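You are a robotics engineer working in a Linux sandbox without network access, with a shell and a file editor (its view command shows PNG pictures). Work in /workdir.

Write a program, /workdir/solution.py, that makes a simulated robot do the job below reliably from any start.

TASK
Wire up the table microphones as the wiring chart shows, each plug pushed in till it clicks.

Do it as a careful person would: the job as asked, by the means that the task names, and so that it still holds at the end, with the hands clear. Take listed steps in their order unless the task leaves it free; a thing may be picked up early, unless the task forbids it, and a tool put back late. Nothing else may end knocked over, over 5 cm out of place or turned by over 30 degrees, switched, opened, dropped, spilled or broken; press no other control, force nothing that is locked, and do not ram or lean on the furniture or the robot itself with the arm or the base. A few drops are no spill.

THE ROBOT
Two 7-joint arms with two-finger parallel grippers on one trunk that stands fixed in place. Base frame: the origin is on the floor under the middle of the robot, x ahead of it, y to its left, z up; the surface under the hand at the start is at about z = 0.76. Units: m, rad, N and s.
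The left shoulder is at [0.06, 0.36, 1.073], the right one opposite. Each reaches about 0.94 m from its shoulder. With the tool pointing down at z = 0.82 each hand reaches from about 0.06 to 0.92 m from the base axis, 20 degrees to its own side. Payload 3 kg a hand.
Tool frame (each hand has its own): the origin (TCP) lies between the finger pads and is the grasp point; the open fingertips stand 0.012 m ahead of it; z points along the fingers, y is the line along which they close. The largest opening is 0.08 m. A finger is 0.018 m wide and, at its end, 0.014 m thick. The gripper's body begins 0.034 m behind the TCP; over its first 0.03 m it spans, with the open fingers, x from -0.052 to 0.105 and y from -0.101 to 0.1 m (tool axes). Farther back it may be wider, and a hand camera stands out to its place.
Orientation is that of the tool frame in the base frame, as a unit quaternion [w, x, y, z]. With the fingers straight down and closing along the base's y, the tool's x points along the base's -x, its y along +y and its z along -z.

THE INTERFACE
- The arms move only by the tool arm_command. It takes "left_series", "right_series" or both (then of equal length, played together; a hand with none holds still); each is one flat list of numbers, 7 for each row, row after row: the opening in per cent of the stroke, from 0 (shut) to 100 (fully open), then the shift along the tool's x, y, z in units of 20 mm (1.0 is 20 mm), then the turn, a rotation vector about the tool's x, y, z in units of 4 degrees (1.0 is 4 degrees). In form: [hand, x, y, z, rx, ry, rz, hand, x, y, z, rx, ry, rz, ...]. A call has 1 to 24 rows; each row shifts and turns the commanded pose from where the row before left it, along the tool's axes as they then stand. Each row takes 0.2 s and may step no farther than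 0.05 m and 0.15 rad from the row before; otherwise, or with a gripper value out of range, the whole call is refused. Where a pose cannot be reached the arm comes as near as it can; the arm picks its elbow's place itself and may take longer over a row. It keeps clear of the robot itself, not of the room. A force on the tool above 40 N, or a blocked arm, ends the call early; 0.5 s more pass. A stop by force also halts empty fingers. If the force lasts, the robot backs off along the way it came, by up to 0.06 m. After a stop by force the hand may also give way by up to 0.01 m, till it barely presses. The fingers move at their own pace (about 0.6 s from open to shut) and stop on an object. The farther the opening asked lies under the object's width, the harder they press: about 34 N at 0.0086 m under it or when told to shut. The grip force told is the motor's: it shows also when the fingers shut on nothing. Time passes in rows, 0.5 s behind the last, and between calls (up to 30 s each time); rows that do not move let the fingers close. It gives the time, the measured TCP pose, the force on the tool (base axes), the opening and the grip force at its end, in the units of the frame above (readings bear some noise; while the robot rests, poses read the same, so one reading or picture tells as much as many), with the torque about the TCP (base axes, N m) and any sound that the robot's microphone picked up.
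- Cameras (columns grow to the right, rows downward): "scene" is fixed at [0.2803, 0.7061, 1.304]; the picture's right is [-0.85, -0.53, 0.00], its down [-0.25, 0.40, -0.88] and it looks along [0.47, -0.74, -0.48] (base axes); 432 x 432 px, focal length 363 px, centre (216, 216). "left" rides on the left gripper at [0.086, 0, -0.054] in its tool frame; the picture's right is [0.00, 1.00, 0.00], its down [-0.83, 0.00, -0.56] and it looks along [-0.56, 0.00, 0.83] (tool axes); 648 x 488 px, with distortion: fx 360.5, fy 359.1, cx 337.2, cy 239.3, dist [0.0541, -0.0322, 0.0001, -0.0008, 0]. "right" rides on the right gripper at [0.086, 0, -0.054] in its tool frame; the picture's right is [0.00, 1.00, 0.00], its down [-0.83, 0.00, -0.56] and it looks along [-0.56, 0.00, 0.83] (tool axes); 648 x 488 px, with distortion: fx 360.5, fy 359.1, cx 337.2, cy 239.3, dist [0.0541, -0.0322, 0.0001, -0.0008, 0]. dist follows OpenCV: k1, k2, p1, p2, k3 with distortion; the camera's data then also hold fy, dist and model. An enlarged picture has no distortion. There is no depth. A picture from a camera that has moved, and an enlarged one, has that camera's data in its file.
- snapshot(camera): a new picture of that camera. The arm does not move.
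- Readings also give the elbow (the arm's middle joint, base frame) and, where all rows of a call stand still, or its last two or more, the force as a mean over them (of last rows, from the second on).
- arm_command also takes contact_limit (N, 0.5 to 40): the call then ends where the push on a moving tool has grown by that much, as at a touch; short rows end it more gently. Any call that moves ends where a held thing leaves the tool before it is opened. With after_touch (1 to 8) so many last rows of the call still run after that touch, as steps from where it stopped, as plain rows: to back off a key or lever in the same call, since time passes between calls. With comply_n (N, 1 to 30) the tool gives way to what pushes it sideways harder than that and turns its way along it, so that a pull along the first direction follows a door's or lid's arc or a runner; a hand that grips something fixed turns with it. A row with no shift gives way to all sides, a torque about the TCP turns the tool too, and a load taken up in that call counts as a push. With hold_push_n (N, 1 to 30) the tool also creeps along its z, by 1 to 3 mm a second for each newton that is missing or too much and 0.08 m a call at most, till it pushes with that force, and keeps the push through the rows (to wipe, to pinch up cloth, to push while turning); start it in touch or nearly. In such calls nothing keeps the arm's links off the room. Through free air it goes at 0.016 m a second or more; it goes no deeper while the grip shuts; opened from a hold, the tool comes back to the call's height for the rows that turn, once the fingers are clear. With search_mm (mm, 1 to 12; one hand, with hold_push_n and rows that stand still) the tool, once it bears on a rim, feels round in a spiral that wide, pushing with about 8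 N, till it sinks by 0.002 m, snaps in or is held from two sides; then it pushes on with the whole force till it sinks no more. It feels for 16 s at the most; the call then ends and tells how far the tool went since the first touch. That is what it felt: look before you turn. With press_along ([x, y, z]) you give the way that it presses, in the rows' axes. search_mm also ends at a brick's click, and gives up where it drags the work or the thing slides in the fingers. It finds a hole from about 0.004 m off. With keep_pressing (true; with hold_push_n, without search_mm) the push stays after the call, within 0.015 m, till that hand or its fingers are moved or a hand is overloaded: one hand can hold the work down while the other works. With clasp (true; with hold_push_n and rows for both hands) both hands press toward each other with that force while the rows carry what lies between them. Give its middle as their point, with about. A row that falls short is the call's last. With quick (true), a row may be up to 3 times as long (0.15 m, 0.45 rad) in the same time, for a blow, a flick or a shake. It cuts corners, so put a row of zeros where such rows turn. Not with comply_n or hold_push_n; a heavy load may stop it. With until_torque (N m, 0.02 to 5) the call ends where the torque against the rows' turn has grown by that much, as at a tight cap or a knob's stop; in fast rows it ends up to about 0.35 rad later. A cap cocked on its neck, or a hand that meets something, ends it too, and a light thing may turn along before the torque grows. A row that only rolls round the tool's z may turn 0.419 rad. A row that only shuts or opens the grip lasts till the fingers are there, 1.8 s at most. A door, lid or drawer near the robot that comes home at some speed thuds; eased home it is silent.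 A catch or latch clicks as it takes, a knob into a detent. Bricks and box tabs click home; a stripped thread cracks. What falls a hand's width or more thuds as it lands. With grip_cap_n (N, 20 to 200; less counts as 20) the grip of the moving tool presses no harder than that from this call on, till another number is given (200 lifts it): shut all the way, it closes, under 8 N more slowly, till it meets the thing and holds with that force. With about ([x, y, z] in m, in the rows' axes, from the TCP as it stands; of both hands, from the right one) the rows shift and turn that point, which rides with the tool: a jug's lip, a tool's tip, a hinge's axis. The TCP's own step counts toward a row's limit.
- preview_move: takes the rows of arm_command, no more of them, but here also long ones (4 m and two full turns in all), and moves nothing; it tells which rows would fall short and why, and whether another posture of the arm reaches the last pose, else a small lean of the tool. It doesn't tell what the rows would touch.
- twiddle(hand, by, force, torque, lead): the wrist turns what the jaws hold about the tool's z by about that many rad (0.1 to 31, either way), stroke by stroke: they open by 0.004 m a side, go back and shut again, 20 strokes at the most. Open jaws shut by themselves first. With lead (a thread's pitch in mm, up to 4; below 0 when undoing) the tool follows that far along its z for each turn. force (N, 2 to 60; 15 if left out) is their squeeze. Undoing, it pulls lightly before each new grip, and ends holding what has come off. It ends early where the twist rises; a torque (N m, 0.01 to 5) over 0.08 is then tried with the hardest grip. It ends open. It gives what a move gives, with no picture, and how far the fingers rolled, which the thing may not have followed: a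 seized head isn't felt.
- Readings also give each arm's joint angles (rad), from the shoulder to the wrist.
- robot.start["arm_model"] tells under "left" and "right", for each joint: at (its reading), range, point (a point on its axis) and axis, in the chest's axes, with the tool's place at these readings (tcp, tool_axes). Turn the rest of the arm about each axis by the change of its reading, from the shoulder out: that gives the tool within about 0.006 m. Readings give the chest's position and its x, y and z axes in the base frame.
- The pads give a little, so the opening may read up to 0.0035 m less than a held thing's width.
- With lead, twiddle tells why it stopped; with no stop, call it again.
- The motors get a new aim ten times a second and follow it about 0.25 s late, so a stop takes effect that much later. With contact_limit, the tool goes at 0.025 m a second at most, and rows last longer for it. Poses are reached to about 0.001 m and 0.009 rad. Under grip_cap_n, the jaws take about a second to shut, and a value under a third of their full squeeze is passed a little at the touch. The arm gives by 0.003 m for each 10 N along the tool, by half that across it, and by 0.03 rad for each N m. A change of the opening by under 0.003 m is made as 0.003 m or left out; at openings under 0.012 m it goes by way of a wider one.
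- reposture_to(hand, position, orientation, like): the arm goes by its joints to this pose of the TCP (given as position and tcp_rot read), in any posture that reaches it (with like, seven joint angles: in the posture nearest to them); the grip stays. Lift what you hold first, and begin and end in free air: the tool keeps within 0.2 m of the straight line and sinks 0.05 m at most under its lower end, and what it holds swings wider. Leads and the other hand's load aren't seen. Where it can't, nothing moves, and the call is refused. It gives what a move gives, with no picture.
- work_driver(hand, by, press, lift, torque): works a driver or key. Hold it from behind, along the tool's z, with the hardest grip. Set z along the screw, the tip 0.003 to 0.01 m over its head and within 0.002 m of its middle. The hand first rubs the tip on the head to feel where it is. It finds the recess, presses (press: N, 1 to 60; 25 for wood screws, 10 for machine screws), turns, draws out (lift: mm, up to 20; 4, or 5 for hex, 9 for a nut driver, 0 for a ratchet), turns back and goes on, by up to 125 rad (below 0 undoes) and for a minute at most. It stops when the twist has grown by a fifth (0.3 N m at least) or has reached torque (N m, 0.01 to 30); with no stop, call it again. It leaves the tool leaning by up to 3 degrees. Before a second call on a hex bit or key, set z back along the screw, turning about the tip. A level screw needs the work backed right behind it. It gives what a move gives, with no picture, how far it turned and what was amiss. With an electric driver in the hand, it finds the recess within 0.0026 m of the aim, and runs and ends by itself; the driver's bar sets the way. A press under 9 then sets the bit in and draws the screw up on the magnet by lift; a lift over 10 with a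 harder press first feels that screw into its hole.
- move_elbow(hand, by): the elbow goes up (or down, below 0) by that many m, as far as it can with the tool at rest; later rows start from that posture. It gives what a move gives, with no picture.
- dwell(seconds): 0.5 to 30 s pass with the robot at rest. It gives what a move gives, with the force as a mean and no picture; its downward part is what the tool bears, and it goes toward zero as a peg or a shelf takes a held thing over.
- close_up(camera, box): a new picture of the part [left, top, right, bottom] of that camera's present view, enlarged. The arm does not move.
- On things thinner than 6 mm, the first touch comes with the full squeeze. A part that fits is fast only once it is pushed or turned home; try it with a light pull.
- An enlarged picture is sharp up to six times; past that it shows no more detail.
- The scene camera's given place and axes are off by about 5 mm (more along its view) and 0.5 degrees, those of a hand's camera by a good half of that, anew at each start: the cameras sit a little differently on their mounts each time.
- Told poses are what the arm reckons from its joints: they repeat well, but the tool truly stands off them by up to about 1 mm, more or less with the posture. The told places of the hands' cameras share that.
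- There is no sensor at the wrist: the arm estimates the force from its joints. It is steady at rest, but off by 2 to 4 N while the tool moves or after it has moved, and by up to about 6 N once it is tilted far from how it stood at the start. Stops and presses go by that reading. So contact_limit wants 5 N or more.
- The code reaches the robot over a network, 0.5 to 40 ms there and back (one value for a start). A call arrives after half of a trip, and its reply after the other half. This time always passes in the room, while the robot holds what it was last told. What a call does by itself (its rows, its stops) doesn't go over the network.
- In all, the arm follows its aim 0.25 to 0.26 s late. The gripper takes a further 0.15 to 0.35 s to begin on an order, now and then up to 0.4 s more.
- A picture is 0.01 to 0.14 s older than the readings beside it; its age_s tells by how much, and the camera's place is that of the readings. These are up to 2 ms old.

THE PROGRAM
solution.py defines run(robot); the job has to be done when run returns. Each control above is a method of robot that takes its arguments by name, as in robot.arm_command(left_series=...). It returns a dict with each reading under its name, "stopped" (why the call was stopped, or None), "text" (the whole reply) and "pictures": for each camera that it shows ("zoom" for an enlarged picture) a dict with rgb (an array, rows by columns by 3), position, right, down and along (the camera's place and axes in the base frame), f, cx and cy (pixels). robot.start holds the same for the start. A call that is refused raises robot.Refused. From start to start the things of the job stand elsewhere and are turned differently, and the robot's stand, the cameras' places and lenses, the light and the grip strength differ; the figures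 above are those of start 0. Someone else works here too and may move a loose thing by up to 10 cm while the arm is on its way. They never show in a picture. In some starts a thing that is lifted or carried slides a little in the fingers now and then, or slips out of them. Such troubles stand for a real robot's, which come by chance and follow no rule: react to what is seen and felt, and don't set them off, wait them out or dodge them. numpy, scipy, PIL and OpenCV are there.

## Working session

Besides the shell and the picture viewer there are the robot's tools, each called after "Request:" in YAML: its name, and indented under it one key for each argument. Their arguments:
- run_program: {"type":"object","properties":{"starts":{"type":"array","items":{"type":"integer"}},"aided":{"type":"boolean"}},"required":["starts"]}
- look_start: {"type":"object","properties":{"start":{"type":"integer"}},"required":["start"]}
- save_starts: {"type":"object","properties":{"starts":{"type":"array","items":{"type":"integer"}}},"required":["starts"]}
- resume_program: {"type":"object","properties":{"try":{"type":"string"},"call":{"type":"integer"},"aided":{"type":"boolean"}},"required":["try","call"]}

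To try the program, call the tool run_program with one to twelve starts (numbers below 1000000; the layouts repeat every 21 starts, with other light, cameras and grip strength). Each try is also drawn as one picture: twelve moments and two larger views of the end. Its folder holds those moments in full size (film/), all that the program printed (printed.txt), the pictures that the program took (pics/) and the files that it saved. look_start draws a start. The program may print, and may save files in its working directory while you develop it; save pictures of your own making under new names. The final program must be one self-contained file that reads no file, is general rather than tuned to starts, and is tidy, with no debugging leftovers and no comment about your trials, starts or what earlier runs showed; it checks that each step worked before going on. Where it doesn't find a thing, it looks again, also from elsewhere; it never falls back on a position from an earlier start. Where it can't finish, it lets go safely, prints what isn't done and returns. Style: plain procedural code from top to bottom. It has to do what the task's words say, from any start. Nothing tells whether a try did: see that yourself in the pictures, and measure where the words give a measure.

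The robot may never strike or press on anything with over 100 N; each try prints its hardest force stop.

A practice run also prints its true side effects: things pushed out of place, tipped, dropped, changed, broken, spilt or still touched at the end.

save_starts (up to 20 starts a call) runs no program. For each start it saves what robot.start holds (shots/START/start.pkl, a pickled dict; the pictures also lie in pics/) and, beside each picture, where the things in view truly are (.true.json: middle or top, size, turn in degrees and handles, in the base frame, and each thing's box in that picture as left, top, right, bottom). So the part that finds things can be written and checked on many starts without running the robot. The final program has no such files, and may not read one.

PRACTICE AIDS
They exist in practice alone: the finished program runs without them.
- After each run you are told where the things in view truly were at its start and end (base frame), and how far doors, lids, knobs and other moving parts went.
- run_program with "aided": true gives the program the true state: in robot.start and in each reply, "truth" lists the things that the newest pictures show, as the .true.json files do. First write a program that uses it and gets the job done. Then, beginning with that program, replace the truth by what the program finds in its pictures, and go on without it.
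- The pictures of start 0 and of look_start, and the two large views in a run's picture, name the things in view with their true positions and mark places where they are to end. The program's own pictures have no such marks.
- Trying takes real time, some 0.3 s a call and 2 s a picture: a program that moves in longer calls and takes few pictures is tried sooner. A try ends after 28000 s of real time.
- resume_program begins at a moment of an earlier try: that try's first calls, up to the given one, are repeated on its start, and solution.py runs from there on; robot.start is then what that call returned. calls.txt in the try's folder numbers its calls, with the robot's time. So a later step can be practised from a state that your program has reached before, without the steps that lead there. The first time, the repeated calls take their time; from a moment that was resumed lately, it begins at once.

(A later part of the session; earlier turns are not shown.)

```bash
cd /workdir; cat src/f_plug.py
```

```text
# ---------------------------------------------------------------- handling a plug

# A grip: the hand's tilt, its roll and its turn against the plug, how far behind the body's middle it
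# takes the plug, how far the fingertips stay over the table, and how much it is disliked.
Grip = namedtuple('Grip', 'tilt roll turn back lift dislike')
UPRIGHT_GRIPS = [Grip(20, 0, 0, 0.005, 0.0055, 0.0), Grip(10, 0, 0, 0.004, 0.0055, 0.4)]
LOW_GRIPS = [Grip(30, 0, 0, 0.011, 0.004, 0.6), Grip(30, 0, 0, 0.015, 0.002, 1.2)]
# A rolled hand reaches nearer to a seat, and a turned one spares the wrist; they only serve to move a plug.
MOVING_GRIPS = UPRIGHT_GRIPS + [Grip(10, 0, 180, 0.002, 0.0055, 0.8)] + [
    Grip(10, roll, turn, 0.003, 0.006, 1.0 + turn / 400) for roll in (10, -10) for turn in (0, 180)]
# Where a plug is tried at its socket: how far left of and above the place that was seen.
TRIES = [(0, 0), (0, -0.001), (0, 0.001), (0.001, 0), (-0.001, 0), (0, -0.0023), (0, 0.0023)]
FINGERTIP_EDGE = np.array([-0.009, 0.0, 0.012])
# In a squeeze: how far beside the plug's axis the fingers are, and how far the seat's top is over the lower one.
SQUEEZE_ASIDE, SQUEEZE_RISE = 0.0138, TABLE_Z + SEAT_SIZE[2] - LOW_Z - 0.001


def grip_stance(plug, grip):
    heading, tilt = plug['heading'] + grip.turn, np.radians(grip.tilt)
    rise = grip.lift + 0.012 * np.cos(tilt) + 0.009 * np.sin(tilt) - BODY_HEIGHT / 2
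    return plug['place'] + tool_axes(heading, 0, grip.roll) @ [grip.back, 0, -rise], heading, grip.tilt, grip.roll


def holding_stance(held, plug):
    """Where the hand stands when the plug that it holds lies like this one."""
    heading, tilt = plug['heading'] + held['turn'], held['tilt'] + plug.get('nose up', 0) * np.cos(np.radians(held['turn']))
    point = plug['place'] - tool_axes(heading, tilt) @ held['middle']
    return point, wrist_heading(held['hand'], point, heading), tilt, 0.0


def still_holds(held):
    return state['now'][held['hand'] + '_opening'] > held['width'] - 0.003


def let_go(hand, colour):
    set_fingers(hand, BODY_WIDTH[colour] + 0.012)
    state['held'] = None
    withdraw(hand)


def roll_over(hand):
    """Turns a plug that was taken on its narrow side, as low as the hand can, so that it falls flat when let go."""
    point, heading, *_ = stance(hand)
    state['tipped'] *= -1
    angles = heading, 10, 56 * state['tipped'] * np.sign(ahead(heading)[1])
    high = at_height(point, TABLE_Z + 0.012 - (HAND_OUTLINE @ tool_axes(*angles)[2]).min())
    while way_room([(high, heading, 10, 0), (high, *angles)]) < 0.01:
        high[0] -= 0.01
    go(hand, [(high, heading, 10, 0), (high, *angles)], 0.02)
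    set_fingers(hand, 0.024)
    go(hand, [(at_height(high, TRAVEL_Z), heading, 10)])


def reach_for(hand, plug, grip):
    """Brings the open fingers down on both sides of a plug; gives the plug as seen from close by, or None."""
    for _ in range(3):
        # The gap beside the plug is too narrow for a neighbour's cord to get in.
        state['opening'][hand] = BODY_WIDTH[plug['colour']] + 0.0045 + 0.0002 * abs(grip.roll)
        point, *angles = grip_stance(plug, grip)
        if not travel(hand, point + 0.05 * UP, *angles):
            break
        view = look(hand)
        dbg_keep(view, 'hover')
        seen = fit_plug(view, plug, (0.011, 0.011, 0, 14, 0))
        dbg('  hover', hand, plug['colour'], 'fit', seen['fit'], 1000 * (seen['place'] - plug['place'])[:2], seen['heading'] - plug['heading'])
        point, heading, *angles = grip_stance(seen, grip)
        plug, angles = seen, (wrist_heading(hand, point, heading), *angles)
        if seen['fit'] < 0.27 or hand_room(point, *angles) < 0:
            break
        go(hand, [(point + 0.02 * UP, *angles)], 0.02)
        go(hand, [(point, *angles)], 0.005, contact_limit=9)
        if stance(hand)[0][2] < point[2] + 0.002 and settle(hand, point, *angles):
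            return seen
        dbg('  landed', 1000 * (stance(hand)[0] - point)[2])
        # A finger has come down on a neighbour: opening the hand slides that aside.
        shift(hand, -0.0015 * UP)
        set_fingers(hand, state['opening'][hand] + 0.04)
        withdraw(hand)
    return None


def pick_up(hand, plug, grip):
    """Takes a plug off the table; gives how it sits in the hand, or None."""
    colour, seen = plug['colour'], reach_for(hand, plug, grip)
    if seen:
        set_fingers(hand, 0.0)
        point, axes = tool_pose(hand)
        held = {'hand': hand, 'colour': colour, 'middle': (seen['place'] - point) @ axes * [1, 0, 1],
                'tilt': stance(hand)[2], 'turn': grip.turn, 'width': state['now'][hand + '_opening']}
        dbg('  gripped', held['width'], 1000 * held['middle'], stance(hand), force_on(hand))
        if -0.0024 < held['width'] - BODY_WIDTH[colour] < 0.0015:
            state['held'] = held
            shift(hand, (CARRY_Z - point[2]) * UP)
            if still_holds(held):
                return held
        elif abs(held['width'] - BODY_HEIGHT) < 0.002:
            dbg('  ROLL OVER')
            roll_over(hand)
            return None
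        let_go(hand, colour)
    state['failed'].append((plug['place'], grip))
    return None


def carry(held, plug):
    """Takes the held plug to this place, round or over whatever is between; tells whether it arrived."""
    hand = held['hand']
    here, there = stance(hand), holding_stance(held, plug)
    lowest = OVER_LOOPS_Z if any(plug_in(socket)['place'][2] > LOW_Z for socket in state['wired']) else CARRY_Z
    toward = (there[0] - here[0]) / np.linalg.norm(there[0] - here[0])
    ways = []
    for level, back in ((lowest, 0), (lowest, 0.02), (lowest, 0.05), (OVER_LOOPS_Z, 0), (TRAVEL_Z, 0)):
        # A high lift goes aslant, so as not to draw the cord taut.
        lifted = (at_height(here[0] + 0.4 * (level - CARRY_Z) * toward, max(level, here[0][2])), *here[1:])
        over = (at_height(there[0], max(level, there[0][2])), *there[1:])
        turned = [((lifted[0] + over[0]) / 2 - [back, 0, 0], *there[1:])] if back else []
        ways.append([here, lifted, *turned, over, there])
    need = min(0.008, hand_room(*here) - 0.001, hand_room(*there) - 0.001)
    way = next((way for way in ways if way_room(way) >= need), ways[-1])
    dbg('  carry way', [w is way for w in ways].index(True), way_room(way))
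    return not go(hand, way[1:], 0.025)['stopped'] and still_holds(held)


def peeling(plug, other, hand=None):
    """The way of a plug as its lead is peeled off the table till it hangs free; with a hand given, within its easy reach.

    The plug's nose goes up, so that the cord takes no set where it leaves the boot.
    """
    heading, angles = heading_of(plug['place'] - other['place']), np.radians([0, 10, 25, 45, 65, 90, 90])
    top = other['place'] + 0.042 * ahead(heading)
    if hand:
        top[:2] = min(top[0], 0.63), max(top[1] * SIDE[hand], 0.08) * SIDE[hand]
    rises = 0.31 * np.sin(angles) + [0, 0, 0, 0, 0, 0, 0.05]
    return [{'place': plug['place'] + (1 - np.cos(angle)) * (top - plug['place']) + rise * UP, 'heading': heading,
             'nose up': 30 * min(angle, 1)} for angle, rise in zip(angles, rises)]


def lay_down(held):
    """Lowers the held plug onto the table where it is, or nearer to the robot where there is no room, and lets go."""
    hand = held['hand']
    point, *angles = stance(hand)
    low = at_height(point, PLUG_Z + 0.0012 - (tool_axes(*angles) @ held['middle'])[2])
    while hand_room(low, *angles) < 0.003:
        low[0] -= 0.01
    if still_holds(held):
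        go(hand, [(at_height(low, point[2]), *angles), (at_height(low, min(point[2], low[2] + 0.02)), *angles)], 0.02)
        go(hand, [(low, *angles)], 0.005, contact_limit=8)
    let_go(hand, held['colour'])


def depth_in(held, socket):
    """How far the held plug's tip is past a socket's mouth."""
    point, axes = tool_pose(held['hand'])
    touching = plug_in(socket, TIP_LENGTH[held['colour']])
    return (point + axes @ held['middle'] - touching['place']) @ ahead(touching['heading'])


def ease_off(hand, inward):
    """Takes the push off a hand, whose arm has given under it."""
    shift(hand, 0.0002 * min(force_on(hand) @ inward, 0) * inward)


def start_plug(held, socket):
    """Feels the held plug's tip into a socket; tells whether it went in."""
    hand, length, axes = held['hand'], TIP_LENGTH[held['colour']], level_axes(unit_of(socket)['heading'])
    inward, rim = axes[:, 0], -0.0025 if socket in STACK_SOCKETS else -0.0005
    state['clicked'] = False
    if carry(held, plug_in(socket, length + 0.011)):
        dbg_look(hand, 'before')
        for left, up in TRIES:
            before = plug_in(socket, length + 0.004)
            before['place'] += axes @ [0, left, up]
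            if not (still_holds(held) and settle(hand, *holding_stance(held, before))):
                break
            shift(hand, (0.004 + length) * inward, 0.001, contact_limit=7)
            depth = depth_in(held, socket)
            dbg('   touch', 1000 * depth, 1000 * left, 1000 * up, np.round(force_on(hand) @ axes, 1), state['clicked'])
            if state['clicked'] or depth > rim + 0.0022 or depth > 0.0011 and socket in STACK_SOCKETS:
                unit_of(socket)['place'] = unit_of(socket)['place'] + left * axes[:, 1]
                return True
            rim = max(rim, depth)
            shift(hand, -(depth + 0.005) * inward, 0.003)
        shift(hand, -0.03 * inward, 0.005)
    dbg('  LAY DOWN')
    return False


def push_on(hand, inward, unloaded, force, free_way):
    """Pushes in short steps till a click, this force, or the end of the way; tells whether it met anything."""
    begin, push, allowed_for, met, limit = stance(hand)[0], 0.0, 0.0, False, free_way
    # A tilted hand gives way upward under a push, which would cock the plug in its socket.
    rise = 0.000075 * np.sin(np.radians(2 * stance(hand)[2]))
    for _ in range(16):
        gone = (stance(hand)[0] - begin) @ inward
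        if push > 8 and not met:
            met, limit = True, gone + 0.0065
        if state['clicked'] or push > force or gone >= limit:
            break
        stopped = shift(hand, 0.002 * inward - rise * (push - allowed_for) * UP)['stopped']
        allowed_for, push = push, unloaded - force_on(hand) @ inward
        dbg('     push', 1000 * (stance(hand)[0] - begin) @ inward, push, state['clicked'])
        if stopped:
            break
    return met


def work_in(hand, axes, unloaded):
    """Pushes harder and harder on a plug's shoulders while leading its tail round, which frees a cocked plug."""
    begin, inward, aside = stance(hand)[0], axes[:, 0], np.zeros(3)
    for step in range(12):
        if state['clicked'] or (stance(hand)[0] - begin) @ inward > 0.006:
            break
        missing = 14 + 0.7 * step - (unloaded - force_on(hand) @ inward)
        before, aside = aside, axes @ [0, 0.002 * np.sin(step * np.pi / 2), 0.0007 + 0.002 * np.cos(step * np.pi / 2)]
        shift(hand, aside - before + np.clip(missing / 5000, -0.001, 0.0015) * inward)
        dbg('     push', 1000 * (stance(hand)[0] - begin) @ inward, unloaded - force_on(hand) @ inward, state['clicked'])
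    shift(hand, -aside)


def tap(hand, inward):
    """Draws the fingers back and brings them forward briskly; the lagging arm goes about half as far as it is told."""
    shift(hand, -0.014 * inward, 0.004)
    point, *angles = stance(hand)
    way = [(point + reach * inward, *angles) for reach in (0, 0.047, 0.002, 0.008)]
    play(hand, [row_between(state['opening'][hand], *ends) for ends in zip(way, way[1:])])


def push_shoulders(held, socket):
    """Lets go of a plug in the stack, so that it can set itself straight, and pushes on its shoulders.

    Where the stack slides away from that, the plug gets a tap, which the stack's own mass stands against.
    """
    hand, unit, home = held['hand'], unit_of(socket), plug_in(socket)['place']
    axes, angles = level_axes(unit['heading']), (stance(hand)[1], 20, 0)
    inward, (point, tool) = axes[:, 0], tool_pose(hand)
    reach = BODY_LENGTH / 2 * inward + tool_axes(*angles) @ FINGERTIP_EDGE
    behind = at_height(point + tool @ held['middle'], home[2]) - reach - 0.006 * inward
    set_fingers(hand, held['width'] + 0.007)
    go(hand, [(behind, *angles)], 0.005)
    settle(hand, behind, *angles)
    set_fingers(hand, BOOT_WIDTH + 0.001)
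    dbg('  SHOULDERS'); dbg_look(hand, 'shoulders')
    for attempt in range(4):
        unloaded = force_on(hand) @ inward
        if not push_on(hand, inward, unloaded, 8, 0.022):
            break
        if attempt == 0:
            work_in(hand, axes, unloaded)
        ease_off(hand, inward)
        shoved = np.linalg.norm(unit['place'] - unit['first place']) + (stance(hand)[0] + reach - home) @ inward
        if state['clicked'] or shoved > 0.03:
            break
        tap(hand, inward)
        dbg('  TAP', 1000 * shoved, state['clicked'])


def push_home(held, socket):
    """Pushes a started plug home in the stack; tells whether it is in the socket."""
    hand, inward = held['hand'], ahead(unit_of(socket)['heading'])
    push_on(hand, inward, force_on(hand) @ inward, 20, TIP_LENGTH[held['colour']] + 0.004 - depth_in(held, socket))
    ease_off(hand, inward)
    if not state['clicked']:
        push_shoulders(held, socket)
    let_go(hand, held['colour'])
    return state['clicked'] or not measure_socket(hand, socket)


def leave_started(held, socket):
    """Puts a started plug deep enough into a seat to stay there, and lets go."""
    inward = ahead(unit_of(socket)['heading'])
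    for _ in range(3):
        if depth_in(held, socket) < 0.0055:
            shift(held['hand'], 0.003 * inward, 0.001)
            dbg('   deeper', 1000 * depth_in(held, socket), np.round(force_on(held['hand']) @ inward, 1))
    ease_off(held['hand'], inward)
    let_go(held['hand'], held['colour'])


def squeeze_stance(plug, aside, step):
    """A hand set across a seat's face, and its opening, after so many steps of a squeeze.

    One fingertip is beside the plug's boot, the other on the seat's top.
    """
    axes = level_axes(plug['heading'])
    low = plug['place'] + axes @ [-0.0175 + 0.0022 * step, aside, 0.001]
    high = plug['place'] + axes @ [0.0565 - 0.0016 * step, aside, 0.001 + SQUEEZE_RISE]
    angles = plug['heading'] + 90, 0, -np.degrees(np.arcsin(SQUEEZE_RISE / np.linalg.norm(high - low)))
    return ((low + high) / 2 - 0.012 * tool_axes(*angles)[:, 2], *angles), np.linalg.norm(high - low)


def see_started(hand, plug, side):
    """Looks at a plug that stands in a seat; gives it as if it stood straight and how far its tail is left of that, or None."""
    axes = level_axes(plug['heading'])
    there, state['opening'][hand] = squeeze_stance(plug, side * SQUEEZE_ASIDE, 0)
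    travel(hand, there[0] + 0.045 * UP, *there[1:])
    view = look(hand)
    dbg_keep(view, 'side')
    seen = fit_plug(view, plug, (0.012, 0.007, 0, 11, 0))
    along, left, _ = (seen['place'] - plug['place']) @ axes
    lean = np.sin(np.radians(seen['heading'] - plug['heading']))
    mouth = left + (BODY_LENGTH / 2 + 0.005) * lean
    dbg('  side', hand, 'fit', seen['fit'], 1000 * along, 1000 * mouth, seen['heading'] - plug['heading'])
    if seen['fit'] < 0.29:
        return None
    return {**plug, 'place': plug['place'] + axes @ [along, mouth - np.clip(mouth, -0.0012, 0.0012), 0]}, -(BODY_LENGTH + 0.005) * lean


def squeeze(hand, plug, side, tail, press):
    """Draws a started plug in with one finger, while the other bears on the seat's top with this force."""
    aside = side * (SQUEEZE_ASIDE + min(side * tail, 0))
    wide, _ = squeeze_stance(plug, side * (SQUEEZE_ASIDE + 0.003 + max(1.6 * side * tail, 0)), 0)
    there, _ = squeeze_stance(plug, aside, 0)
    go(hand, [(wide[0] + 0.03 * UP, *wide[1:]), (wide[0] + 0.003 * UP, *wide[1:])], 0.012)
    settle(hand, there[0] + 0.003 * UP, *there[1:])
    unloaded = force_on(hand)[2]
    shift(hand, -0.007 * UP, 0.003)
    for _ in range(5):
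        missing = press - (force_on(hand)[2] - unloaded)
        if missing < 1.5:
            break
        shift(hand, -min(missing / 1800, 0.004) * UP, 0.003)
    for step in range(1, 11):
        later, opening = squeeze_stance(plug, aside, step)
        stopped = play(hand, [row_between(opening, there, later), row_between(opening, later, later)])['stopped']
        there = later
        point, axes = tool_pose(hand)
        fingertip = point + axes @ [0, state['now'][hand + '_opening'] / 2, 0.012]
        dbg('    ', step, np.round(1000 * (fingertip - plug['place']) @ level_axes(plug['heading']), 1), np.round(force_on(hand) @ level_axes(plug['heading']), 1), state['now'][hand + '_grasp_force'], 'SNAP' if state['clicked'] else '')
        if state['clicked'] or stopped or (fingertip - plug['place']) @ ahead(plug['heading']) > -0.002:
            break
    set_fingers(hand, state['now'][hand + '_opening'] + 0.006)
    withdraw(hand)


def squeeze_home(socket):
    """Squeezes a started plug home in a seat, which would slide away from a plain push.

    Tells whether a plug is seen in the socket.
    """
    plug, inner = plug_in(socket, 0.006), -np.sign(unit_of(socket)['sockets'][socket][1])
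    there, _ = squeeze_stance(plug, inner * SQUEEZE_ASIDE, 0)
    hand = min(SIDE, key=lambda hand: (not reaches(hand, *there), hand != state['working']))
    for press in (11, 14, 17, 17):
        seen = see_started(hand, plug, inner)
        if not seen:
            return False
        plug, tail = seen
        # The finger goes on the side that the plug leans to, and so sets it straight.
        outer, _ = squeeze_stance(plug, -inner * (SQUEEZE_ASIDE + 0.008), 0)
        side = -inner if inner * tail < -0.001 and hand_room(outer[0] + 0.01 * UP, *outer[1:]) > 0.003 else inner
        dbg('   squeeze', 'inner' if side == inner else 'OUTER', 1000 * tail * side)
        squeeze(hand, plug, side, tail, press)
        if state['clicked']:
            return True
    return see_started(hand, plug, inner) is not None


def rake(hand, begin, end):
    state['failed'].append((begin, None))
    state['opening'][hand] = 0.0
    if travel(hand, begin + 0.02 * UP, 0, 20) and not shift(hand, -0.02 * UP, 0.004, contact_limit=9)['stopped']:
        shift(hand, end - begin, 0.005, contact_limit=9)
    withdraw(hand)
```

```bash
cd /workdir; cat src/g_plan.py; cat dev/dbg.py
```

```text
# ---------------------------------------------------------------- choosing the next step

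CHART = [('control LINE', 'seat 1 IN'), ('seat 1 OUT', 'seat 2 IN'), ('seat 2 OUT', 'seat 3 IN'),
         ('seat 3 OUT', 'seat 4 IN'), ('control USB', 'call box USB'), ('control REC', 'recorder IN')]
FOR_MOVING = {(hand, grip): 0.0 for hand in SIDE for grip in MOVING_GRIPS}
# How far ahead of the robot a lead may be laid.
LANES = np.arange(0.60, 0.73, 0.0125)


def crowding(plug, grip):
    """How much lies where the fingers and the camera come down for this grip."""
    axes = level_axes(plug['heading'] + grip.turn)

    def most(layer, along, across):
        patch = np.stack(np.meshgrid(along, np.append(across, -across), 0.0), -1)
        return map_at(layer, plug['place'] + patch @ axes.T).max()

    fingers = np.linspace(-0.006, 0.012, 6) - grip.back, np.linspace(0.014, 0.026, 6)
    camera = np.linspace(-0.125, -0.075, 9) - grip.back, np.linspace(0.003, 0.024, 4)
    return (6 * most('plugs', *fingers) + (0.7 if grip.lift > 0.005 else 2) * most('cords', *fingers)
            + (2 * most('plugs', *camera) if grip.tilt > 25 else 0))


def loop_corners(pair):
    """The two sockets of a pair, and the tip of the loop in which their cord hangs."""
    one, two = map(plug_in, pair)
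    tip = (one['place'] + two['place']) / 2 - 0.14 * ahead((one['heading'] + two['heading']) / 2)
    return np.array([one['place'], two['place'], tip])


def under_loop(place):
    """Whether a place lies where the cord between two wired sockets hangs."""
    loops = [loop_corners(pair) for pair in CHART if all(socket in state['wired'] for socket in pair)]
    return any(loop[:, 1].min() - 0.032 < place[1] < loop[:, 1].max() + 0.032 and place[0] > loop[2, 0] - 0.015 for loop in loops)


def overlap(plugs, own, pair):
    """How much farther toward their own pair of sockets these plugs have to lie for another pair's cord to hang clear of them."""
    loop = loop_corners(pair)[:, 1]
    side = np.sign(loop_corners(own)[:, 1].mean() - loop.mean())
    return max((side * loop).max() + 0.055 - min(side * plug['place'][1] for plug in plugs), 0)


def outline(lead):
    ends = [plug['place'] + along * ahead(plug['heading']) for plug in lead['plugs'] for along in np.linspace(-0.022, 0.013, 12)]
    return np.vstack([lead['cord'], np.array(ends)[:, :2]])


def apart_from_others(pair, points):
    """How near these points come to the leads that are meant for other pairs."""
    others = [outline(lead) for lead in state['leads'] if lead['pair'] != pair]
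    return cdist(np.array(points)[:, :2], np.vstack([np.zeros((1, 2)), *others])).min()


def covered_by(lead, other):
    """Whether another lead crosses this one and is not seen to lie beneath it."""
    colour, points = lead['plugs'][0]['colour'], outline(lead)
    crossing = points[cdist(points, outline(other)).min(1) < 0.004]
    return other is not lead and len(crossing) > 0 and (colour == other['plugs'][0]['colour'] or map_at(colour, crossing).min() < 0.6)


def map_without(lead):
    """The map of the table as it would be with this lead lifted off."""
    table = {**state['table'], **{layer: state['table'][layer].copy() for layer in ('cords', 'plugs')}}
    for index, cell in enumerate(np.int32((outline(lead) - MAP_CORNER)[:, ::-1] / MAP_GRAIN)):
        for layer in ('cords', 'plugs'):
            cv2.circle(table[layer], cell.tolist(), 6 if index < len(lead['cord']) else 11, 0, -1)
    return table


def clutter(plug):
    """The cost of what lies where a plug would be laid."""
    patch = np.stack(np.meshgrid(np.linspace(-0.034, 0.034, 15), np.linspace(-0.024, 0.024, 15), 0), -1)
    under = plug['place'] + patch @ level_axes(plug['heading']).T
    return (2 * map_at('cords', under[4:-4]).max() + 15 * map_at('plugs', under).max() + 10 * map_at('unseen', under).mean()
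            + 10 * under_loop(plug['place']))


def socket_costs(socket):
    """The hands and grips that can put a plug into a socket, each with a cost for being cramped there."""
    plug = plug_in(socket, 0.0 if socket in STACK_SOCKETS else 0.006)
    costs = {}
    for grip in UPRIGHT_GRIPS + LOW_GRIPS:
        there = grip_stance(plug, grip)
        for hand in SIDE:
            if hand_room(*there) > -0.004 and reaches(hand, *there):
                costs[hand, grip] = max(0.006 - hand_room(*there), 0) / (0.008 if socket in STACK_SOCKETS else 0.003)
    return costs


def cheapest_grip(plug, allowed):
    """Cost, hand and grip of the best way to take a plug, out of the allowed hands and grips."""
    options, doubt = [(np.inf, None, None)], 7 * under_loop(plug['place']) + 5 * ('guessed' in plug)
    failed = [grip for place, grip in state['failed'] if grip and np.linalg.norm(place - plug['place']) < 0.012]
    for grip in dict.fromkeys(grip for _, grip in allowed):
        there = grip_stance(plug, grip)
        hands = [hand for hand in SIDE if (hand, grip) in allowed and reaches(hand, *there)]
        room = hand_room(*there) if hands else 0
        if room > 0.002:
            cost = (grip.dislike + crowding(plug.get('raked from', plug), grip) + max(0.006 - room, 0) / 0.004
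                    + 3.5 * (len(failed) + failed.count(grip)) + doubt)
            options += [(cost + allowed[hand, grip] + 0.3 * (hand != state['working']), hand, grip) for hand in hands]
    return min(options, key=lambda option: option[0])


def trailed(plug, begin, end):
    """Where a lead's loose plug comes to lie when the other end of its cord is taken from one place to another."""
    place, heading = plug['place'], plug['heading']
    for share in np.linspace(0.2, 1, 5):
        away = at_height(place - begin - share * (end - begin), 0)
        pulled = np.linalg.norm(away) - (CORD_LENGTH + 0.015)
        if pulled > 0:
            turn = wrap(heading_of(away) - heading)
            place, heading = place - pulled * ahead(heading + 0.6 * turn), heading + turn * min(pulled / 0.08, 1)
    return {**plug, 'place': place, 'heading': heading}


def cheapest_plugging(plug, other, pair):
    """The best way to put one of a lead's plugs into an open socket of a pair: cost, socket, hand and grip."""
    steps = [(np.inf, None)]
    for socket, partner in (pair, pair[::-1]):
        home = plug_in(socket)
        if 'socket' in plug or socket in state['wired'] or (home['place'][2] > LOW_Z and partner not in state['wired']):
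            continue
        cost, hand, grip = cheapest_grip(plug, state['allowed'][socket])
        if 'socket' not in other and cost < np.inf:
            bend = home['place'] - 0.06 * ahead(home['heading'])
            span = np.linalg.norm((other['place'] - bend)[:2])
            rest = trailed(other, boot_end(plug), bend + 0.04 * (bend - other['place']) / span)
            crossed = (rest['place'][1] - home['place'][1]) * (plug_in(partner)['place'][1] - home['place'][1]) < 0
            doubled = (other['place'] - plug['place']) @ (other['place'] - home['place']) < 0
            swept = np.vstack([np.linspace(rest['place'], end, 30) for end in (other['place'], bend)])
            hooks = np.clip(2.5 - apart_from_others(pair, swept) / 0.01, 0, 1)
            cost += (25 * max(0.24 - span, 0) + 4 * max(span - 0.28, 0) + 2 * crossed + 20 * doubled + 7 * hooks
                     + min(cheapest_grip(rest, state['allowed'][partner])[0], 2.5 + cheapest_grip(rest, FOR_MOVING)[0], 8))
        steps.append((cost, socket, hand, grip))
    return min(steps, key=lambda step: step[0])


def ease_of(plugs, pair):
    return min(cheapest_plugging(*plugs, pair)[0], cheapest_plugging(*plugs[::-1], pair)[0])


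def can_carry(hand, grip, way):
    """Whether a hand with this grip on a plug has the reach and the room to take it along this way."""
    held = {'hand': hand, 'tilt': grip.tilt, 'turn': grip.turn, 'middle': np.array([0, 0, 0.012])}
    stances = [holding_stance(held, plug) for plug in way]
    return all(reaches(hand, *there) for there in stances) and all(hand_room(*there) > 0.008 for there in stances[:2])


def best_spot(plug, other, pair):
    """The best way to lay the loose plug of a half wired lead where it is easier to take: cost, hand, grip and plug as laid."""
    grips = sorted((cheapest_grip(plug, {(hand, grip): 0.0 for grip in MOVING_GRIPS}) for hand in SIDE), key=lambda option: option[0])
    bend, spots = other['place'] - 0.07 * ahead(other['heading']), [(np.inf, None)]
    for x, y in product(LANES[::2], bend[1] + np.arange(-0.225, 0.23, 0.025)):
        away = np.array([x - bend[0], y - bend[1], 0])
        moved = {**plug, 'place': np.array([x, y, PLUG_Z]), 'heading': heading_of(away)}
        way = np.linalg.norm(moved['place'] - plug['place'])
        if 0.13 < np.linalg.norm(away) < 0.235 and way > 0.03:
            spots += [(cost + 3 * way + clutter(moved) + ease_of((moved, other), pair), hand, grip, moved)
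                      for cost, hand, grip in grips if grip and can_carry(hand, grip, [moved])]
    return min(spots, key=lambda spot: spot[0])


def lifts_for(lead):
    """The ways to lift a loose lead off the table, best first: cost, hand, grip and the plugs, the taken one first."""
    lifts, covered = [], 4 * sum(covered_by(lead, other) for other in state['leads'])
    for plugs, (hand, grip) in product((lead['plugs'], lead['plugs'][::-1]), FOR_MOVING):
        cost = cheapest_grip(plugs[0], {(hand, grip): covered})[0]
        if cost < np.inf and can_carry(hand, grip, peeling(*plugs, hand)[2:]):
            lifts.append((cost, hand, grip, plugs))
    return sorted(lifts, key=lambda lift: lift[0])


def lanes_for(lead):
    """The places where a lead could lie straight along the table: the cost of what lies there, and its plugs."""
    lanes = []
    for x, y in product(LANES, np.linspace(table_end('right'), table_end('left') - LEAD_SPAN, 34)):
        plugs = [{'colour': lead['plugs'][0]['colour'], 'place': np.array([x, end, PLUG_Z]), 'heading': heading}
                 for end, heading in ((y, -90), (y + LEAD_SPAN, 90))]
        band = np.stack(np.meshgrid(x + np.linspace(-0.024, 0.024, 17), np.linspace(y, y + LEAD_SPAN, 80)), -1)
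        cords = map_at('cords', band)
        lanes.append((sum(map(clutter, plugs)) + 6 * cords[:, 5:-5].max() + 3 * cords.max() + 10 * map_at('unseen', band).max()
                      + 10 * any(map(under_loop, band[::8, 8])), plugs))
    return lanes


def best_lane(lead, fault, care):
    """The best way to lift a loose lead and lay it down elsewhere: cost, hand, grip, and its plugs before and after.

    Fault gives a further cost for where its plugs would lie; care is how much the ease of plugging them in counts.
    """
    lifts, best = lifts_for(lead), (np.inf, None)
    whole, state['table'] = state['table'], map_without(lead)
    for cost, laid in sorted(((cost + fault(laid), laid) for cost, laid in lanes_for(lead)), key=lambda lane: lane[0]):
        if not lifts or cost + lifts[0][0] >= best[0]:
            break
        cost += care * min(ease_of(laid, lead['pair']), 15)
        for (lift, hand, grip, plugs), moved in product(lifts, (laid, laid[::-1])):
            total = cost + lift + 0.5 * (np.sign(moved[0]['heading']) != np.sign(wrap(plugs[0]['heading'])))
            if total < best[0] and can_carry(hand, grip, peeling(*moved)):
                best = total, hand, grip, plugs, moved
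    state['table'] = whole
    return best


def best_stroke(lead, plug, other, pair=None):
    """How to draw a cord aside with shut fingers, so that this plug of it comes to lie better: cost, hand, begin and end."""
    cord = np.column_stack([lead['cord'], np.full(len(lead['cord']), TABLE_Z + 0.0161)])
    strokes, stuck = [(np.inf, None)], cheapest_grip(plug, FOR_MOVING)[0] > 5
    for before, spot, after in zip(cord[::2], cord[2::2], cord[4::2]):
        far = np.linalg.norm((spot - plug['place'])[:2])
        for across in (leftward(heading_of(after - before)), leftward(heading_of(before - after))) if far < 0.17 else ():
            begin = spot - (0.014 + 0.006 * abs(across[1])) * across
            for length in (0.05, 0.07, 0.09, 0.11, 0.13):
                end = begin + length * across
                hands = [hand for hand in SIDE if reaches(hand, begin, 0, 20) and reaches(hand, end, 0, 20)]
                if (not hands or end[0] < min(TABLE_EDGE_X + 0.06, begin[0]) or min(hand_room(begin, 0, 20), hand_room(end, 0, 20)) < 0.003
                        or 'socket' in other and np.linalg.norm(end - other['place']) > CORD_LENGTH - 0.02):
                    break
                moved = {**plug, 'place': plug['place'] + (length - 0.016) * np.clip(1.05 - 5 * far, 0, 0.8) * across, 'raked from': plug}
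                then = cheapest_plugging(moved, other, pair)[0] if pair else np.inf
                if stuck:
                    nearer = abs(plug['place'][0] - 0.65) - abs(moved['place'][0] - 0.65)
                    then = min(then, 6 + cheapest_grip(moved, FOR_MOVING)[0], 15 - 40 * nearer)
                way = np.linspace(begin, end, 16)
                cost = (then + 20 * length + 10 * abs(far - 0.06) + 3 * map_at('plugs', way).max() + 1.5 * map_at('cords', way[:1])[0]
                        + 0.7 * map_at('cords', way[8:]).max() + 25 * (under_loop(begin) or under_loop(end))
                        + 200 * np.clip(0.035 - apart_from_others(lead['pair'], [moved['place'], end]), 0, 0.02)
                        + 2 * sum(np.linalg.norm(place - begin) < 0.02 for place, grip in state['failed'] if not grip))
                strokes.append((cost, min(hands, key=lambda hand: hand != state['working']), begin, end))
    return min(strokes, key=lambda stroke: stroke[0])


def setting_aside(lead):
    """The ways to lay a loose lead in a free lane, out of the way of the pairs that come before its own."""
    index = CHART.index(lead['pair'])
    earlier = [pair for pair in CHART[:index] if len(wired_of(pair)) < 2]
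    # The lead that is needed last goes nearest to the robot, so that no other is drawn across it.
    lane = LANES[0] + 0.05 * sum(hand_for(pair) == hand_for(lead['pair']) for pair in CHART[index + 1:])

    def fault(plugs):
        return 25 * abs(plugs[0]['place'][0] - lane) + sum(
            (150 if pair == earlier[0] else 20) * overlap(plugs, lead['pair'], pair) for pair in earlier)

    cost, *how = best_lane(lead, fault, 0.5)
    steps = [(cost, move_lead, *how)]
    if min(cheapest_grip(plug, FOR_MOVING)[0] for plug in lead['plugs']) > 5:
        for plugs in (lead['plugs'], lead['plugs'][::-1]):
            cost, *stroke = best_stroke(lead, *plugs)
            steps.append((cost + 5, rake, *stroke))
    return steps


def clearing_steps(pair):
    """The ways to take a later lead away from where a pair's cord will hang, or else to part it from the pair's own lead."""
    spares = [lead for lead in state['leads'] if lead['pair'] != pair]
    steps = [step for lead in spares if overlap(lead['plugs'], lead['pair'], pair) > 0.015 for step in setting_aside(lead) if step[0] < 32]
    for own, lead in product(state['leads'], spares) if not steps else ():
        if own['pair'] == pair and covered_by(own, lead):
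            steps += [step for step in setting_aside(lead) + ([] if wired_of(pair) else setting_aside(own)) if step[0] < 20]
    return steps


def wiring_steps(lead, pair):
    """The ways to plug in one of a lead's plugs and, where none is easy, to move or rake it to a better place first."""
    steps, ends, extra = [], (lead['plugs'], lead['plugs'][::-1]), 3 + state['moves']
    for plug, other in ends:
        cost, *how = cheapest_plugging(plug, other, pair)
        steps.append((cost + 6 * ('socket' in other and lead['margin'] < 3), plug_up, plug, other, *how))
    if extra + 1 < min(step[0] for step in steps):
        if wired_of(pair):
            cost, *how = best_spot(*ends[1], pair)
            steps.append((extra + cost, move_plug, ends[1][0], *how))
        else:
            cost, *how = best_lane(lead, lambda plugs: 0, 1)
            steps.append((extra + cost, move_lead, *how))
        for plug, other in ends[bool(wired_of(pair)):]:
            cost, *stroke = best_stroke(lead, plug, other, pair)
            steps.append((extra + cost + 3 * (not wired_of(pair)), rake, *stroke))
    return [step for step in steps if step[0] < np.inf]


# ---------------------------------------------------------------- the job

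def note_wired(socket):
    state['wired'].append(socket)
    state['latched'][socket] = state['clicked']
    note_obstacles()


def put_down(held, plug):
    if still_holds(held):
        carry(held, {**plug, 'place': plug['place'] + 0.02 * UP})
    lay_down(held)


def plug_up(plug, other, socket, hand, grip):
    """Takes a plug from the table to a socket and pushes it home."""
    state['clicked'] = False
    if not measure_socket(hand, socket):
        dbg('  socket not seen')
        if socket not in STACK_SOCKETS and squeeze_home(socket):
            note_wired(socket)
        return
    held = pick_up(hand, plug, grip)
    if not held:
        return
    if not start_plug(held, socket):
        put_down(held, plug) if 'socket' in other else lay_down(held)
    elif socket in STACK_SOCKETS:
        if push_home(held, socket):
            note_wired(socket)
    else:
        leave_started(held, socket)
        if state['clicked'] or squeeze_home(socket):
            note_wired(socket)


def move_plug(plug, hand, grip, moved):
    """Lays the loose plug of a half wired lead somewhere else, drawing it away from the units first."""
    held = pick_up(hand, plug, grip)
    if held:
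        if moved['place'][0] < plug['place'][0] - 0.03:
            shift(hand, (moved['place'] - plug['place']) * [1, 0, 0])
        put_down(held, moved)


def move_lead(hand, grip, plugs, moved):
    """Lifts a loose lead whole and lays it down elsewhere; if it were dragged, its plug would catch on other leads."""
    held = pick_up(hand, plugs[0], grip)
    if held:
        point, *angles = stance(hand)
        way = peeling(*plugs, hand)[2:] + peeling(*moved)[:0:-1]
        go(hand, [(point + 0.04 * UP, *angles)] + [holding_stance(held, plug) for plug in way], 0.025)
        dbg('  laid', 1000 * (stance(hand)[0] - holding_stance(held, way[-1])[0]))
        lay_down(held)


def take_cheapest(steps):
    cost, step, *details = min(steps, key=lambda step: step[0])
    dbg_step(cost, step, details, steps)
    step(*details)
    return step


def hand_for(pair):
    return 'left' if pair[0] in STACK_SOCKETS else 'right'


def wired_of(pair):
    return [socket for socket in pair if socket in state['wired']]


def sort_leads(pair, misses):
    """Finds a lead for this pair and for each other open pair on its side; gives this pair's, or None.

    It is None too at a first look that does not show them all.
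    """
    colour, limit = plug_in(pair[0])['colour'], 36 + 18 * misses
    others = [other for other in CHART[::-1] if other != pair and hand_for(other) == hand_for(pair) and not wired_of(other)]
    found, own = {colour: find_leads(colour, *wired_of(pair), limit=limit)}, []
    if found[colour] and (not wired_of(pair) or 'socket' in found[colour][0]['plugs'][0]):
        own = [found[colour].pop(0)]
    elif misses > 1:
        own = half_seen_leads(colour, *wired_of(pair))
    state['leads'] = [{**lead, 'pair': pair} for lead in own]
    for other in others:
        colour = plug_in(other[0])['colour']
        if colour not in found:
            found[colour] = find_leads(colour, limit=limit)
        if found[colour]:
            state['leads'].append({**found[colour].pop(), 'pair': other})
    dbg('SCAN', pair, wired_of(pair), len(state['leads']) - len(own), len(others), [(round(float(l['cost'])), round(float(l['margin'])), int(covered_by(state['leads'][0], l)) if l['pair'] != pair else 0) for l in state['leads']] if own else [])
    return state['leads'][0] if own and (len(state['leads']) > len(others) or misses or wired_of(pair)) else None


def wire(pair):
    """Joins two sockets with a lead, looking at the table anew before every step."""
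    state['moves'], misses, clearings = 0, 0, 0
    for _ in range(20):
        if len(wired_of(pair)) == 2 or misses > 2 or state['snags'] > 2:
            break
        scan_table(SIDE if misses else [hand_for(pair)], 0.07 * (misses > 1))
        state['allowed'] = {socket: socket_costs(socket) for sockets in CHART for socket in sockets}
        own = sort_leads(pair, misses)
        steps = clearing_steps(pair) if clearings < 8 else []
        if steps:
            dbg('  CLEAR')
            clearings += 1
            take_cheapest(steps)
            continue
        steps = wiring_steps(own, pair) if own else []
        misses = 0 if steps else misses + 1
        if steps and take_cheapest(steps) is not plug_up:
            state['moves'] += 1


def bars_a_socket(pair):
    """Whether this pair's upper plug would bar the way to a lower socket of the stack that comes before it."""
    return pair[1] in STACK_SOCKETS and any(lower in STACK_SOCKETS and lower not in state['wired'] for lower, _ in CHART[:CHART.index(pair)])


def run(robot):
    start(robot)
    sockets = [socket for pair in CHART for socket in pair]
    try:
        for last in (False, False, True) if survey_units() else ():
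            for pair in CHART:
                if last or not bars_a_socket(pair):
                    wire(pair)
            check_sockets()
            for socket in state['wired'][:]:
                if not state['latched'][socket] and socket not in STACK_SOCKETS:
                    state['wired'].remove(socket)
                    state['clicked'] = False
                    if squeeze_home(socket):
                        note_wired(socket)
            if len(state['wired']) == len(sockets) or state['snags'] > 2:
                break
    except robot.Refused as refusal:
        print('A move was refused:', refusal)
        if state['held']:
            lay_down(state['held'])
    for hand in SIDE:
        park(hand)
    missing = [socket for socket in sockets if not (socket in state['wired'] and state['latched'][socket])]
    dbg('END', missing)
    print('Not plugged in till it clicked: ' + ', '.join(missing) if missing else 'All leads are plugged in.')

import pickle
DBG = {'n': 0}
np.set_printoptions(precision=4, suppress=True, linewidth=200)
def dbg(*a):
    def f(x):
        if isinstance(x, (float, np.floating)): return round(float(x), 3 if abs(x) < 1 else 1) if abs(x) > 0.03 else round(float(x), 4)
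        if isinstance(x, np.ndarray): return [f(y) for y in x]
        if isinstance(x, (tuple, list)): return [f(y) for y in x]
        return x
    with open('log.txt', 'a') as o: print(f"[{state['now']['t']:.0f}|{DBG['n']}|c{DBG.get('calls', 0)}]", *[f(x) for x in a], file=o)
def dbg_keep(view, tag):
    DBG['n'] += 1
    v = dict(view); v['rgb'] = view['rgb'].astype(np.uint8); v['truth'] = state['now'].get('truth'); v['t'] = state['now']['t']
    v['units'] = state.get('units'); v['wired'] = list(state.get('wired', [])); v['held'] = state.get('held')
    v['state'] = {k: state[k] for k in ('heading', 'opening', 'mount', 'working', 'failed', 'moves') if k in state}; v['calls'] = DBG.get('calls', 0)
    v['state']['failed'] = [(p, g and tuple(g)) for p, g in state['failed']]
    pickle.dump(v, open(f"v{DBG['n']:03d}_{tag}.pkl", 'wb'))
def dbg_look(hand, tag):
    v = look(hand); dbg_keep(v, tag); return v
def dbg_end():
    dbg('END', len(state['wired']))
    if state.get('units'):
        for hand, stops in (('left', (0.26, 0.0)), ('right', (-0.25, -0.52))):
            for y in stops: travel(hand, np.array([0.62, y, 0.925]), 0, 22); dbg_look(hand, 'end')
def V(*a): return np.array(a, float)
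_call = call
def call(name, **arguments):
    DBG['calls'] = DBG.get('calls', 0) + 1
    reply = _call(name, **arguments)
    for line in reply['text'].split('\n'):
        if line.startswith('heard') and 'snap' not in line: dbg('  ', line[:60])
    return reply
def dbg_front(hand, socket):
    if socket not in STACK_SOCKETS: dbg_look(hand, 'front')
def dbg_true():
    out = []
    for t in state['now'].get('truth') or []:
        if 'plug' in t['name']:
            c = t['name'].split()[0]; h = t['yaw'] + 90
            out.append({'colour': c, 'heading': h, 'tilt': t['tilt'], 'place': np.array(t['centre']) - ahead(h) * (TIP_LENGTH[c] - BOOT_LENGTH) / 2})
    return out

def dbg_step(cost, step, d, steps):
    P = lambda p: f"{p['place'][0]:.2f},{p['place'][1]:.2f},{wrap(p['heading']):.0f}"
    G = lambda h, g: f"{h[0].upper()}{g.tilt}{'r' if g.roll else ''}{'t' if g.turn else ''}{'b' if g.back == 0.015 else ''}"
    n = step.__name__
    if n == 'plug_up': t = f"{d[2].replace('seat ', 'S').replace('control ', '')} {G(d[3], d[4])} c{cost:.0f} @{P(d[0])}"
    elif n == 'move_plug': t = f"move c{cost:.0f} {P(d[0])} {G(d[1], d[2])} > {P(d[3])}"
    elif n == 'move_lead': t = f"hoist {d[2][0]['colour']} c{cost:.0f} {P(d[2][0])} {G(d[0], d[1])} > {P(d[3][0])}"
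    else: t = f"rake c{cost:.0f} {d[0][0].upper()} {d[1][0]:.2f},{d[1][1]:.2f} > {d[2][0]:.2f},{d[2][1]:.2f}"
    dbg(' STEP', t, 'of', sorted((round(float(s[0]), 1), s[1].__name__[-4:]) for s in steps)[:6])
```

```bash
cd /workdir; ls runs | tail -12; dev/lg.py '050_start132' 2>/dev/null | tail -40 | cut -c1-260; cat dev/shm.py
```

```text
049_start115
049_start74
050_start100
050_start122
050_start132
050_start136
050_start85
050_start86
050_start89
050_start92
050_start95
050_start96
# shm.py cols scale run:n,n,n run:n ...
import sys; sys.path.insert(0,'/workdir/dev')
from off import *
import numpy as np, cv2, os
ims=[]
for a in sys.argv[3:]:
    r,ns=a.split(':')
    for n in ns.split(','):
        f=glob.glob(f'/workdir/runs/*{r}/v{int(n):03d}_*.pkl'); f=sorted(f)[-1]
        v=pickle.load(open(f,'rb')); im=np.ascontiguousarray(v['rgb'][::-1,::-1]); cv2.putText(im,f"{r} {os.path.basename(f)[:-4]} t{v['t']:.0f}",(4,480),0,0.7,(0,255,0),2); ims.append(im)
sheet(ims,int(sys.argv[1]),scale=float(sys.argv[2]))
```

```bash
cd /workdir; grep -n "REC" runs/050_start132/log.txt | head; awk '/STEP REC/{p=1} p' runs/050_start132/log.txt | cut -c1-200 | head -90
```

```text
263:[1161|138|c727] SCAN ['control REC', 'recorder IN'] [] 0 0 [[3, 33, 0]]
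264:[1161|138|c727]  STEP REC L30 c4 @0.60,0.30,-92 of [[3.9, 'g_up'], [5.8, 'g_up']]
265:[1164|139|c729]   socket control REC left moved [0.943, -2.7] turned 1.2
319:[1248|150|c824] SCAN ['control REC', 'recorder IN'] ['control REC'] 0 0 [[19, 1, 0]]
324:[1275|155|c846] SCAN ['control REC', 'recorder IN'] ['control REC'] 0 0 [[20, 0, 0]]
329:[1300|160|c868] SCAN ['control REC', 'recorder IN'] ['control REC'] 0 0 [[22, 14, 0]]
342:[1343|169|c908] END ['control REC']
[1161|138|c727]  STEP REC L30 c4 @0.60,0.30,-92 of [[3.9, 'g_up'], [5.8, 'g_up']]
[1164|139|c729]   socket control REC left moved [0.943, -2.7] turned 1.2
[1169|140|c731]   hover left red fit 0.448 [1.7, 1.6] 2.3
[1174|140|c737]   gripped 0.0122 [-3.3, -0.0, 15.9] [[0.599, 0.311, 0.779], -89.3, 29.9, -0.11] [-0.9, 1.6, 0.2]
[1176|140|c738]   carry way 0 0.0266
[1185|141|c744]    stopped left stopped in row 10 (left hand): the force on the tool changed by as much as was asked; the commanded pose now lies on the row's line, as far along as t [[0.718, 0.331, 0
[1185|141|c744]    touch 4.0 0 0 [0.9, 0.8, -0.6] False
[1186|141|c745]      push 0.0 6.3 False
[1186|141|c746]      push 1.8 8.2 False
[1187|141|c747]      push 2.3 10.8 False
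[1188|141|c748]      push 2.9 14.6 False
[1189|141|c749]      push 3.9 17.5 False
[1189|141|c750]      push 4.1 22.5 False
[1197|141|c757]   SHOULDERS
[1197|142|c759]      push 1.7 0.698 False
[1198|142|c760]      push 3.2 0.603 False
[1199|142|c761]      push 6.2 1.2 False
[1200|142|c762]      push 7.4 0.907 False
[1200|142|c763]      push 8.8 5.3 False
[1201|142|c764]      push 8.9 9.2 False
[1202|142|c765]      push 0.096 12.1 False
[1202|142|c766]      push 0.205 14.7 False
[1203|142|c767]      push 0.205 14.5 False
[1204|142|c768]      push 0.091 15.4 False
[1204|142|c769]      push 0.198 13.4 False
[1205|142|c770]      push 0.404 15.9 False
[1206|142|c771]      push 0.402 19.9 False
[1206|142|c772]      push 0.495 19.5 False
[1207|142|c773]      push 0.702 16.8 False
[1208|142|c774]      push 0.611 18.3 False
[1209|142|c775]      push 0.709 20.9 False
[1209|142|c776]      push 0.791 21.3 False
[1213|142|c780]   TAP 2.9 False
[1214|142|c781]      push 1.5 0.811 False
[1214|142|c782]      push 3.7 1.9 False
[1215|142|c783]      push 5.5 2.0 False
[1216|142|c784]      push 7.5 2.2 False
[1217|142|c785]      push 10.0 1.9 False
[1217|142|c786]      push 11.6 2.6 False
[1218|142|c787]      push 12.3 5.3 False
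[1219|142|c788]      push 14.1 6.8 False
[1220|142|c789]      push 15.2 9.1 False
[1223|142|c792]   TAP 14.1 False
[1223|142|c793]      push 1.4 0.395 False
[1224|142|c794]      push 3.2 0.794 False
[1225|142|c795]      push 5.5 0.991 False
[1225|142|c796]      push 7.0 0.893 False
[1226|142|c797]      push 9.7 0.894 False
[1227|142|c798]      push 12.0 0.9 False
[1228|142|c799]      push 13.5 0.0018 False
[1228|142|c800]      push 15.4 0.298 False
[1229|142|c801]      push 17.6 0.698 False
[1230|142|c802]      push 19.9 0.595 False
[1230|142|c803]      push 21.2 0.596 False
[1231|142|c804]      push 23.0 1.3 False
[1248|150|c824] SCAN ['control REC', 'recorder IN'] ['control REC'] 0 0 [[19, 1, 0]]
[1248|150|c824]  STEP move c4 0.59,0.57,97 L20 > 0.70,0.55,82 of [[3.7, 'plug'], [4.8, 'rake'], [6.3, 'g_up']]
[1253|151|c826]   hover left red fit 0.471 [0.711, -7.0] 0.136
[1259|151|c832]   gripped 0.0122 [0.44, -0.0, 14.2] [[0.595, 0.554, 0.78], 97.1, 20.3, -0.032] [-1.5, 1.0, 0.7]
[1260|151|c833]   carry way 0 0.077
[1275|155|c846] SCAN ['control REC', 'recorder IN'] ['control REC'] 0 0 [[20, 0, 0]]
[1275|155|c846]  STEP move c5 0.70,0.56,56 L20 > 0.72,0.50,72 of [[5.0, 'plug'], [5.9, 'rake'], [6.3, 'g_up']]
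[1280|156|c848]   hover left red fit 0.556 [-2.2, -4.6] 1.7
[1285|156|c854]   gripped 0.0122 [-0.148, -0.0, 14.2] [[0.696, 0.555, 0.78], 57.6, 20.2, 0.095] [-2.2, 0.9, 0.9]
[1286|156|c855]   carry way 0 0.047
[1300|160|c868] SCAN ['control REC', 'recorder IN'] ['control REC'] 0 0 [[22, 14, 0]]
[1300|160|c868]  STEP recorder IN L20 c0 @0.73,0.51,30 of [[0.2, 'g_up']]
[1305|162|c874]   FOLLOW recorder IN [[0.049, 0.061, 0.0], [0.035, 0.0025, 0.0]]
[1306|163|c876]   socket recorder IN left moved [2.4, 0.362] turned -14.5
[1309|164|c878]   hover left red fit 0.537 [-3.5, -2.4] 2.1
[1314|164|c884]   gripped 0.0122 [0.143, -0.0, 15.2] [[0.72, 0.506, 0.781], 32.1, 19.8, 0.283] [-1.0, 0.6, 1.3]
[1315|164|c885]   carry way 0 0.03
[1323|165|c890]    stopped left stopped in row 14 (left hand): the force on the tool changed by as much as was asked; the commanded pose now lies on the row's line, as far along as t [[0.765, 0.288, 0
[1323|165|c890]    touch 6.2 0 0 [-1.6, 0.4, -0.8] False
[1324|165|c891]      push 0.0 5.3 False
[1324|165|c892]      push 1.0 8.7 False
[1325|165|c893]      push 2.2 11.5 False
[1326|165|c894]      push 4.9 9.7 True
[1343|169|c908] END ['control REC']
```

```bash
cd /workdir; python3 dev/shm.py 3 1.0 050_start132:139,141,142,143,163,169; ls runs/050_start132/v14*; grep -n -B2 -A3 "^7[89][0-9]" runs/050_start132/calls.txt | cut -c1-160 | head -30
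```

```text
runs/050_start132/v140_hover.pkl
runs/050_start132/v141_before.pkl
runs/050_start132/v142_shoulders.pkl
runs/050_start132/v143_socket.pkl
runs/050_start132/v144_socket.pkl
runs/050_start132/v145_socket.pkl
runs/050_start132/v146_socket.pkl
runs/050_start132/v147_over.pkl
runs/050_start132/v148_over.pkl
runs/050_start132/v149_over.pkl
778-778 1210.7 s arm_command
779-779 1212.0 s arm_command
780:780 1213.1 s arm_command
781:781 1213.8 s arm_command
782:782 1214.5 s arm_command
783:783 1215.2 s arm_command
784:784 1216.0 s arm_command
785:785 1216.7 s arm_command
786:786 1217.4 s arm_command
787:787 1218.1 s arm_command
788:788 1218.8 s arm_command
789:789 1219.5 s arm_command
790:790 1220.2 s arm_command
791:791 1221.5 s arm_command
792:792 1222.6 s arm_command
793:793 1223.3 s arm_command
794:794 1224.0 s arm_command
795:795 1224.7 s arm_command
796:796 1225.4 s arm_command
797:797 1226.1 s arm_command
798:798 1226.8 s arm_command
799:799 1227.5 s arm_command
800-800 1228.2 s arm_command
801-801 1228.9 s arm_command
802-802 1229.6 s arm_command
```

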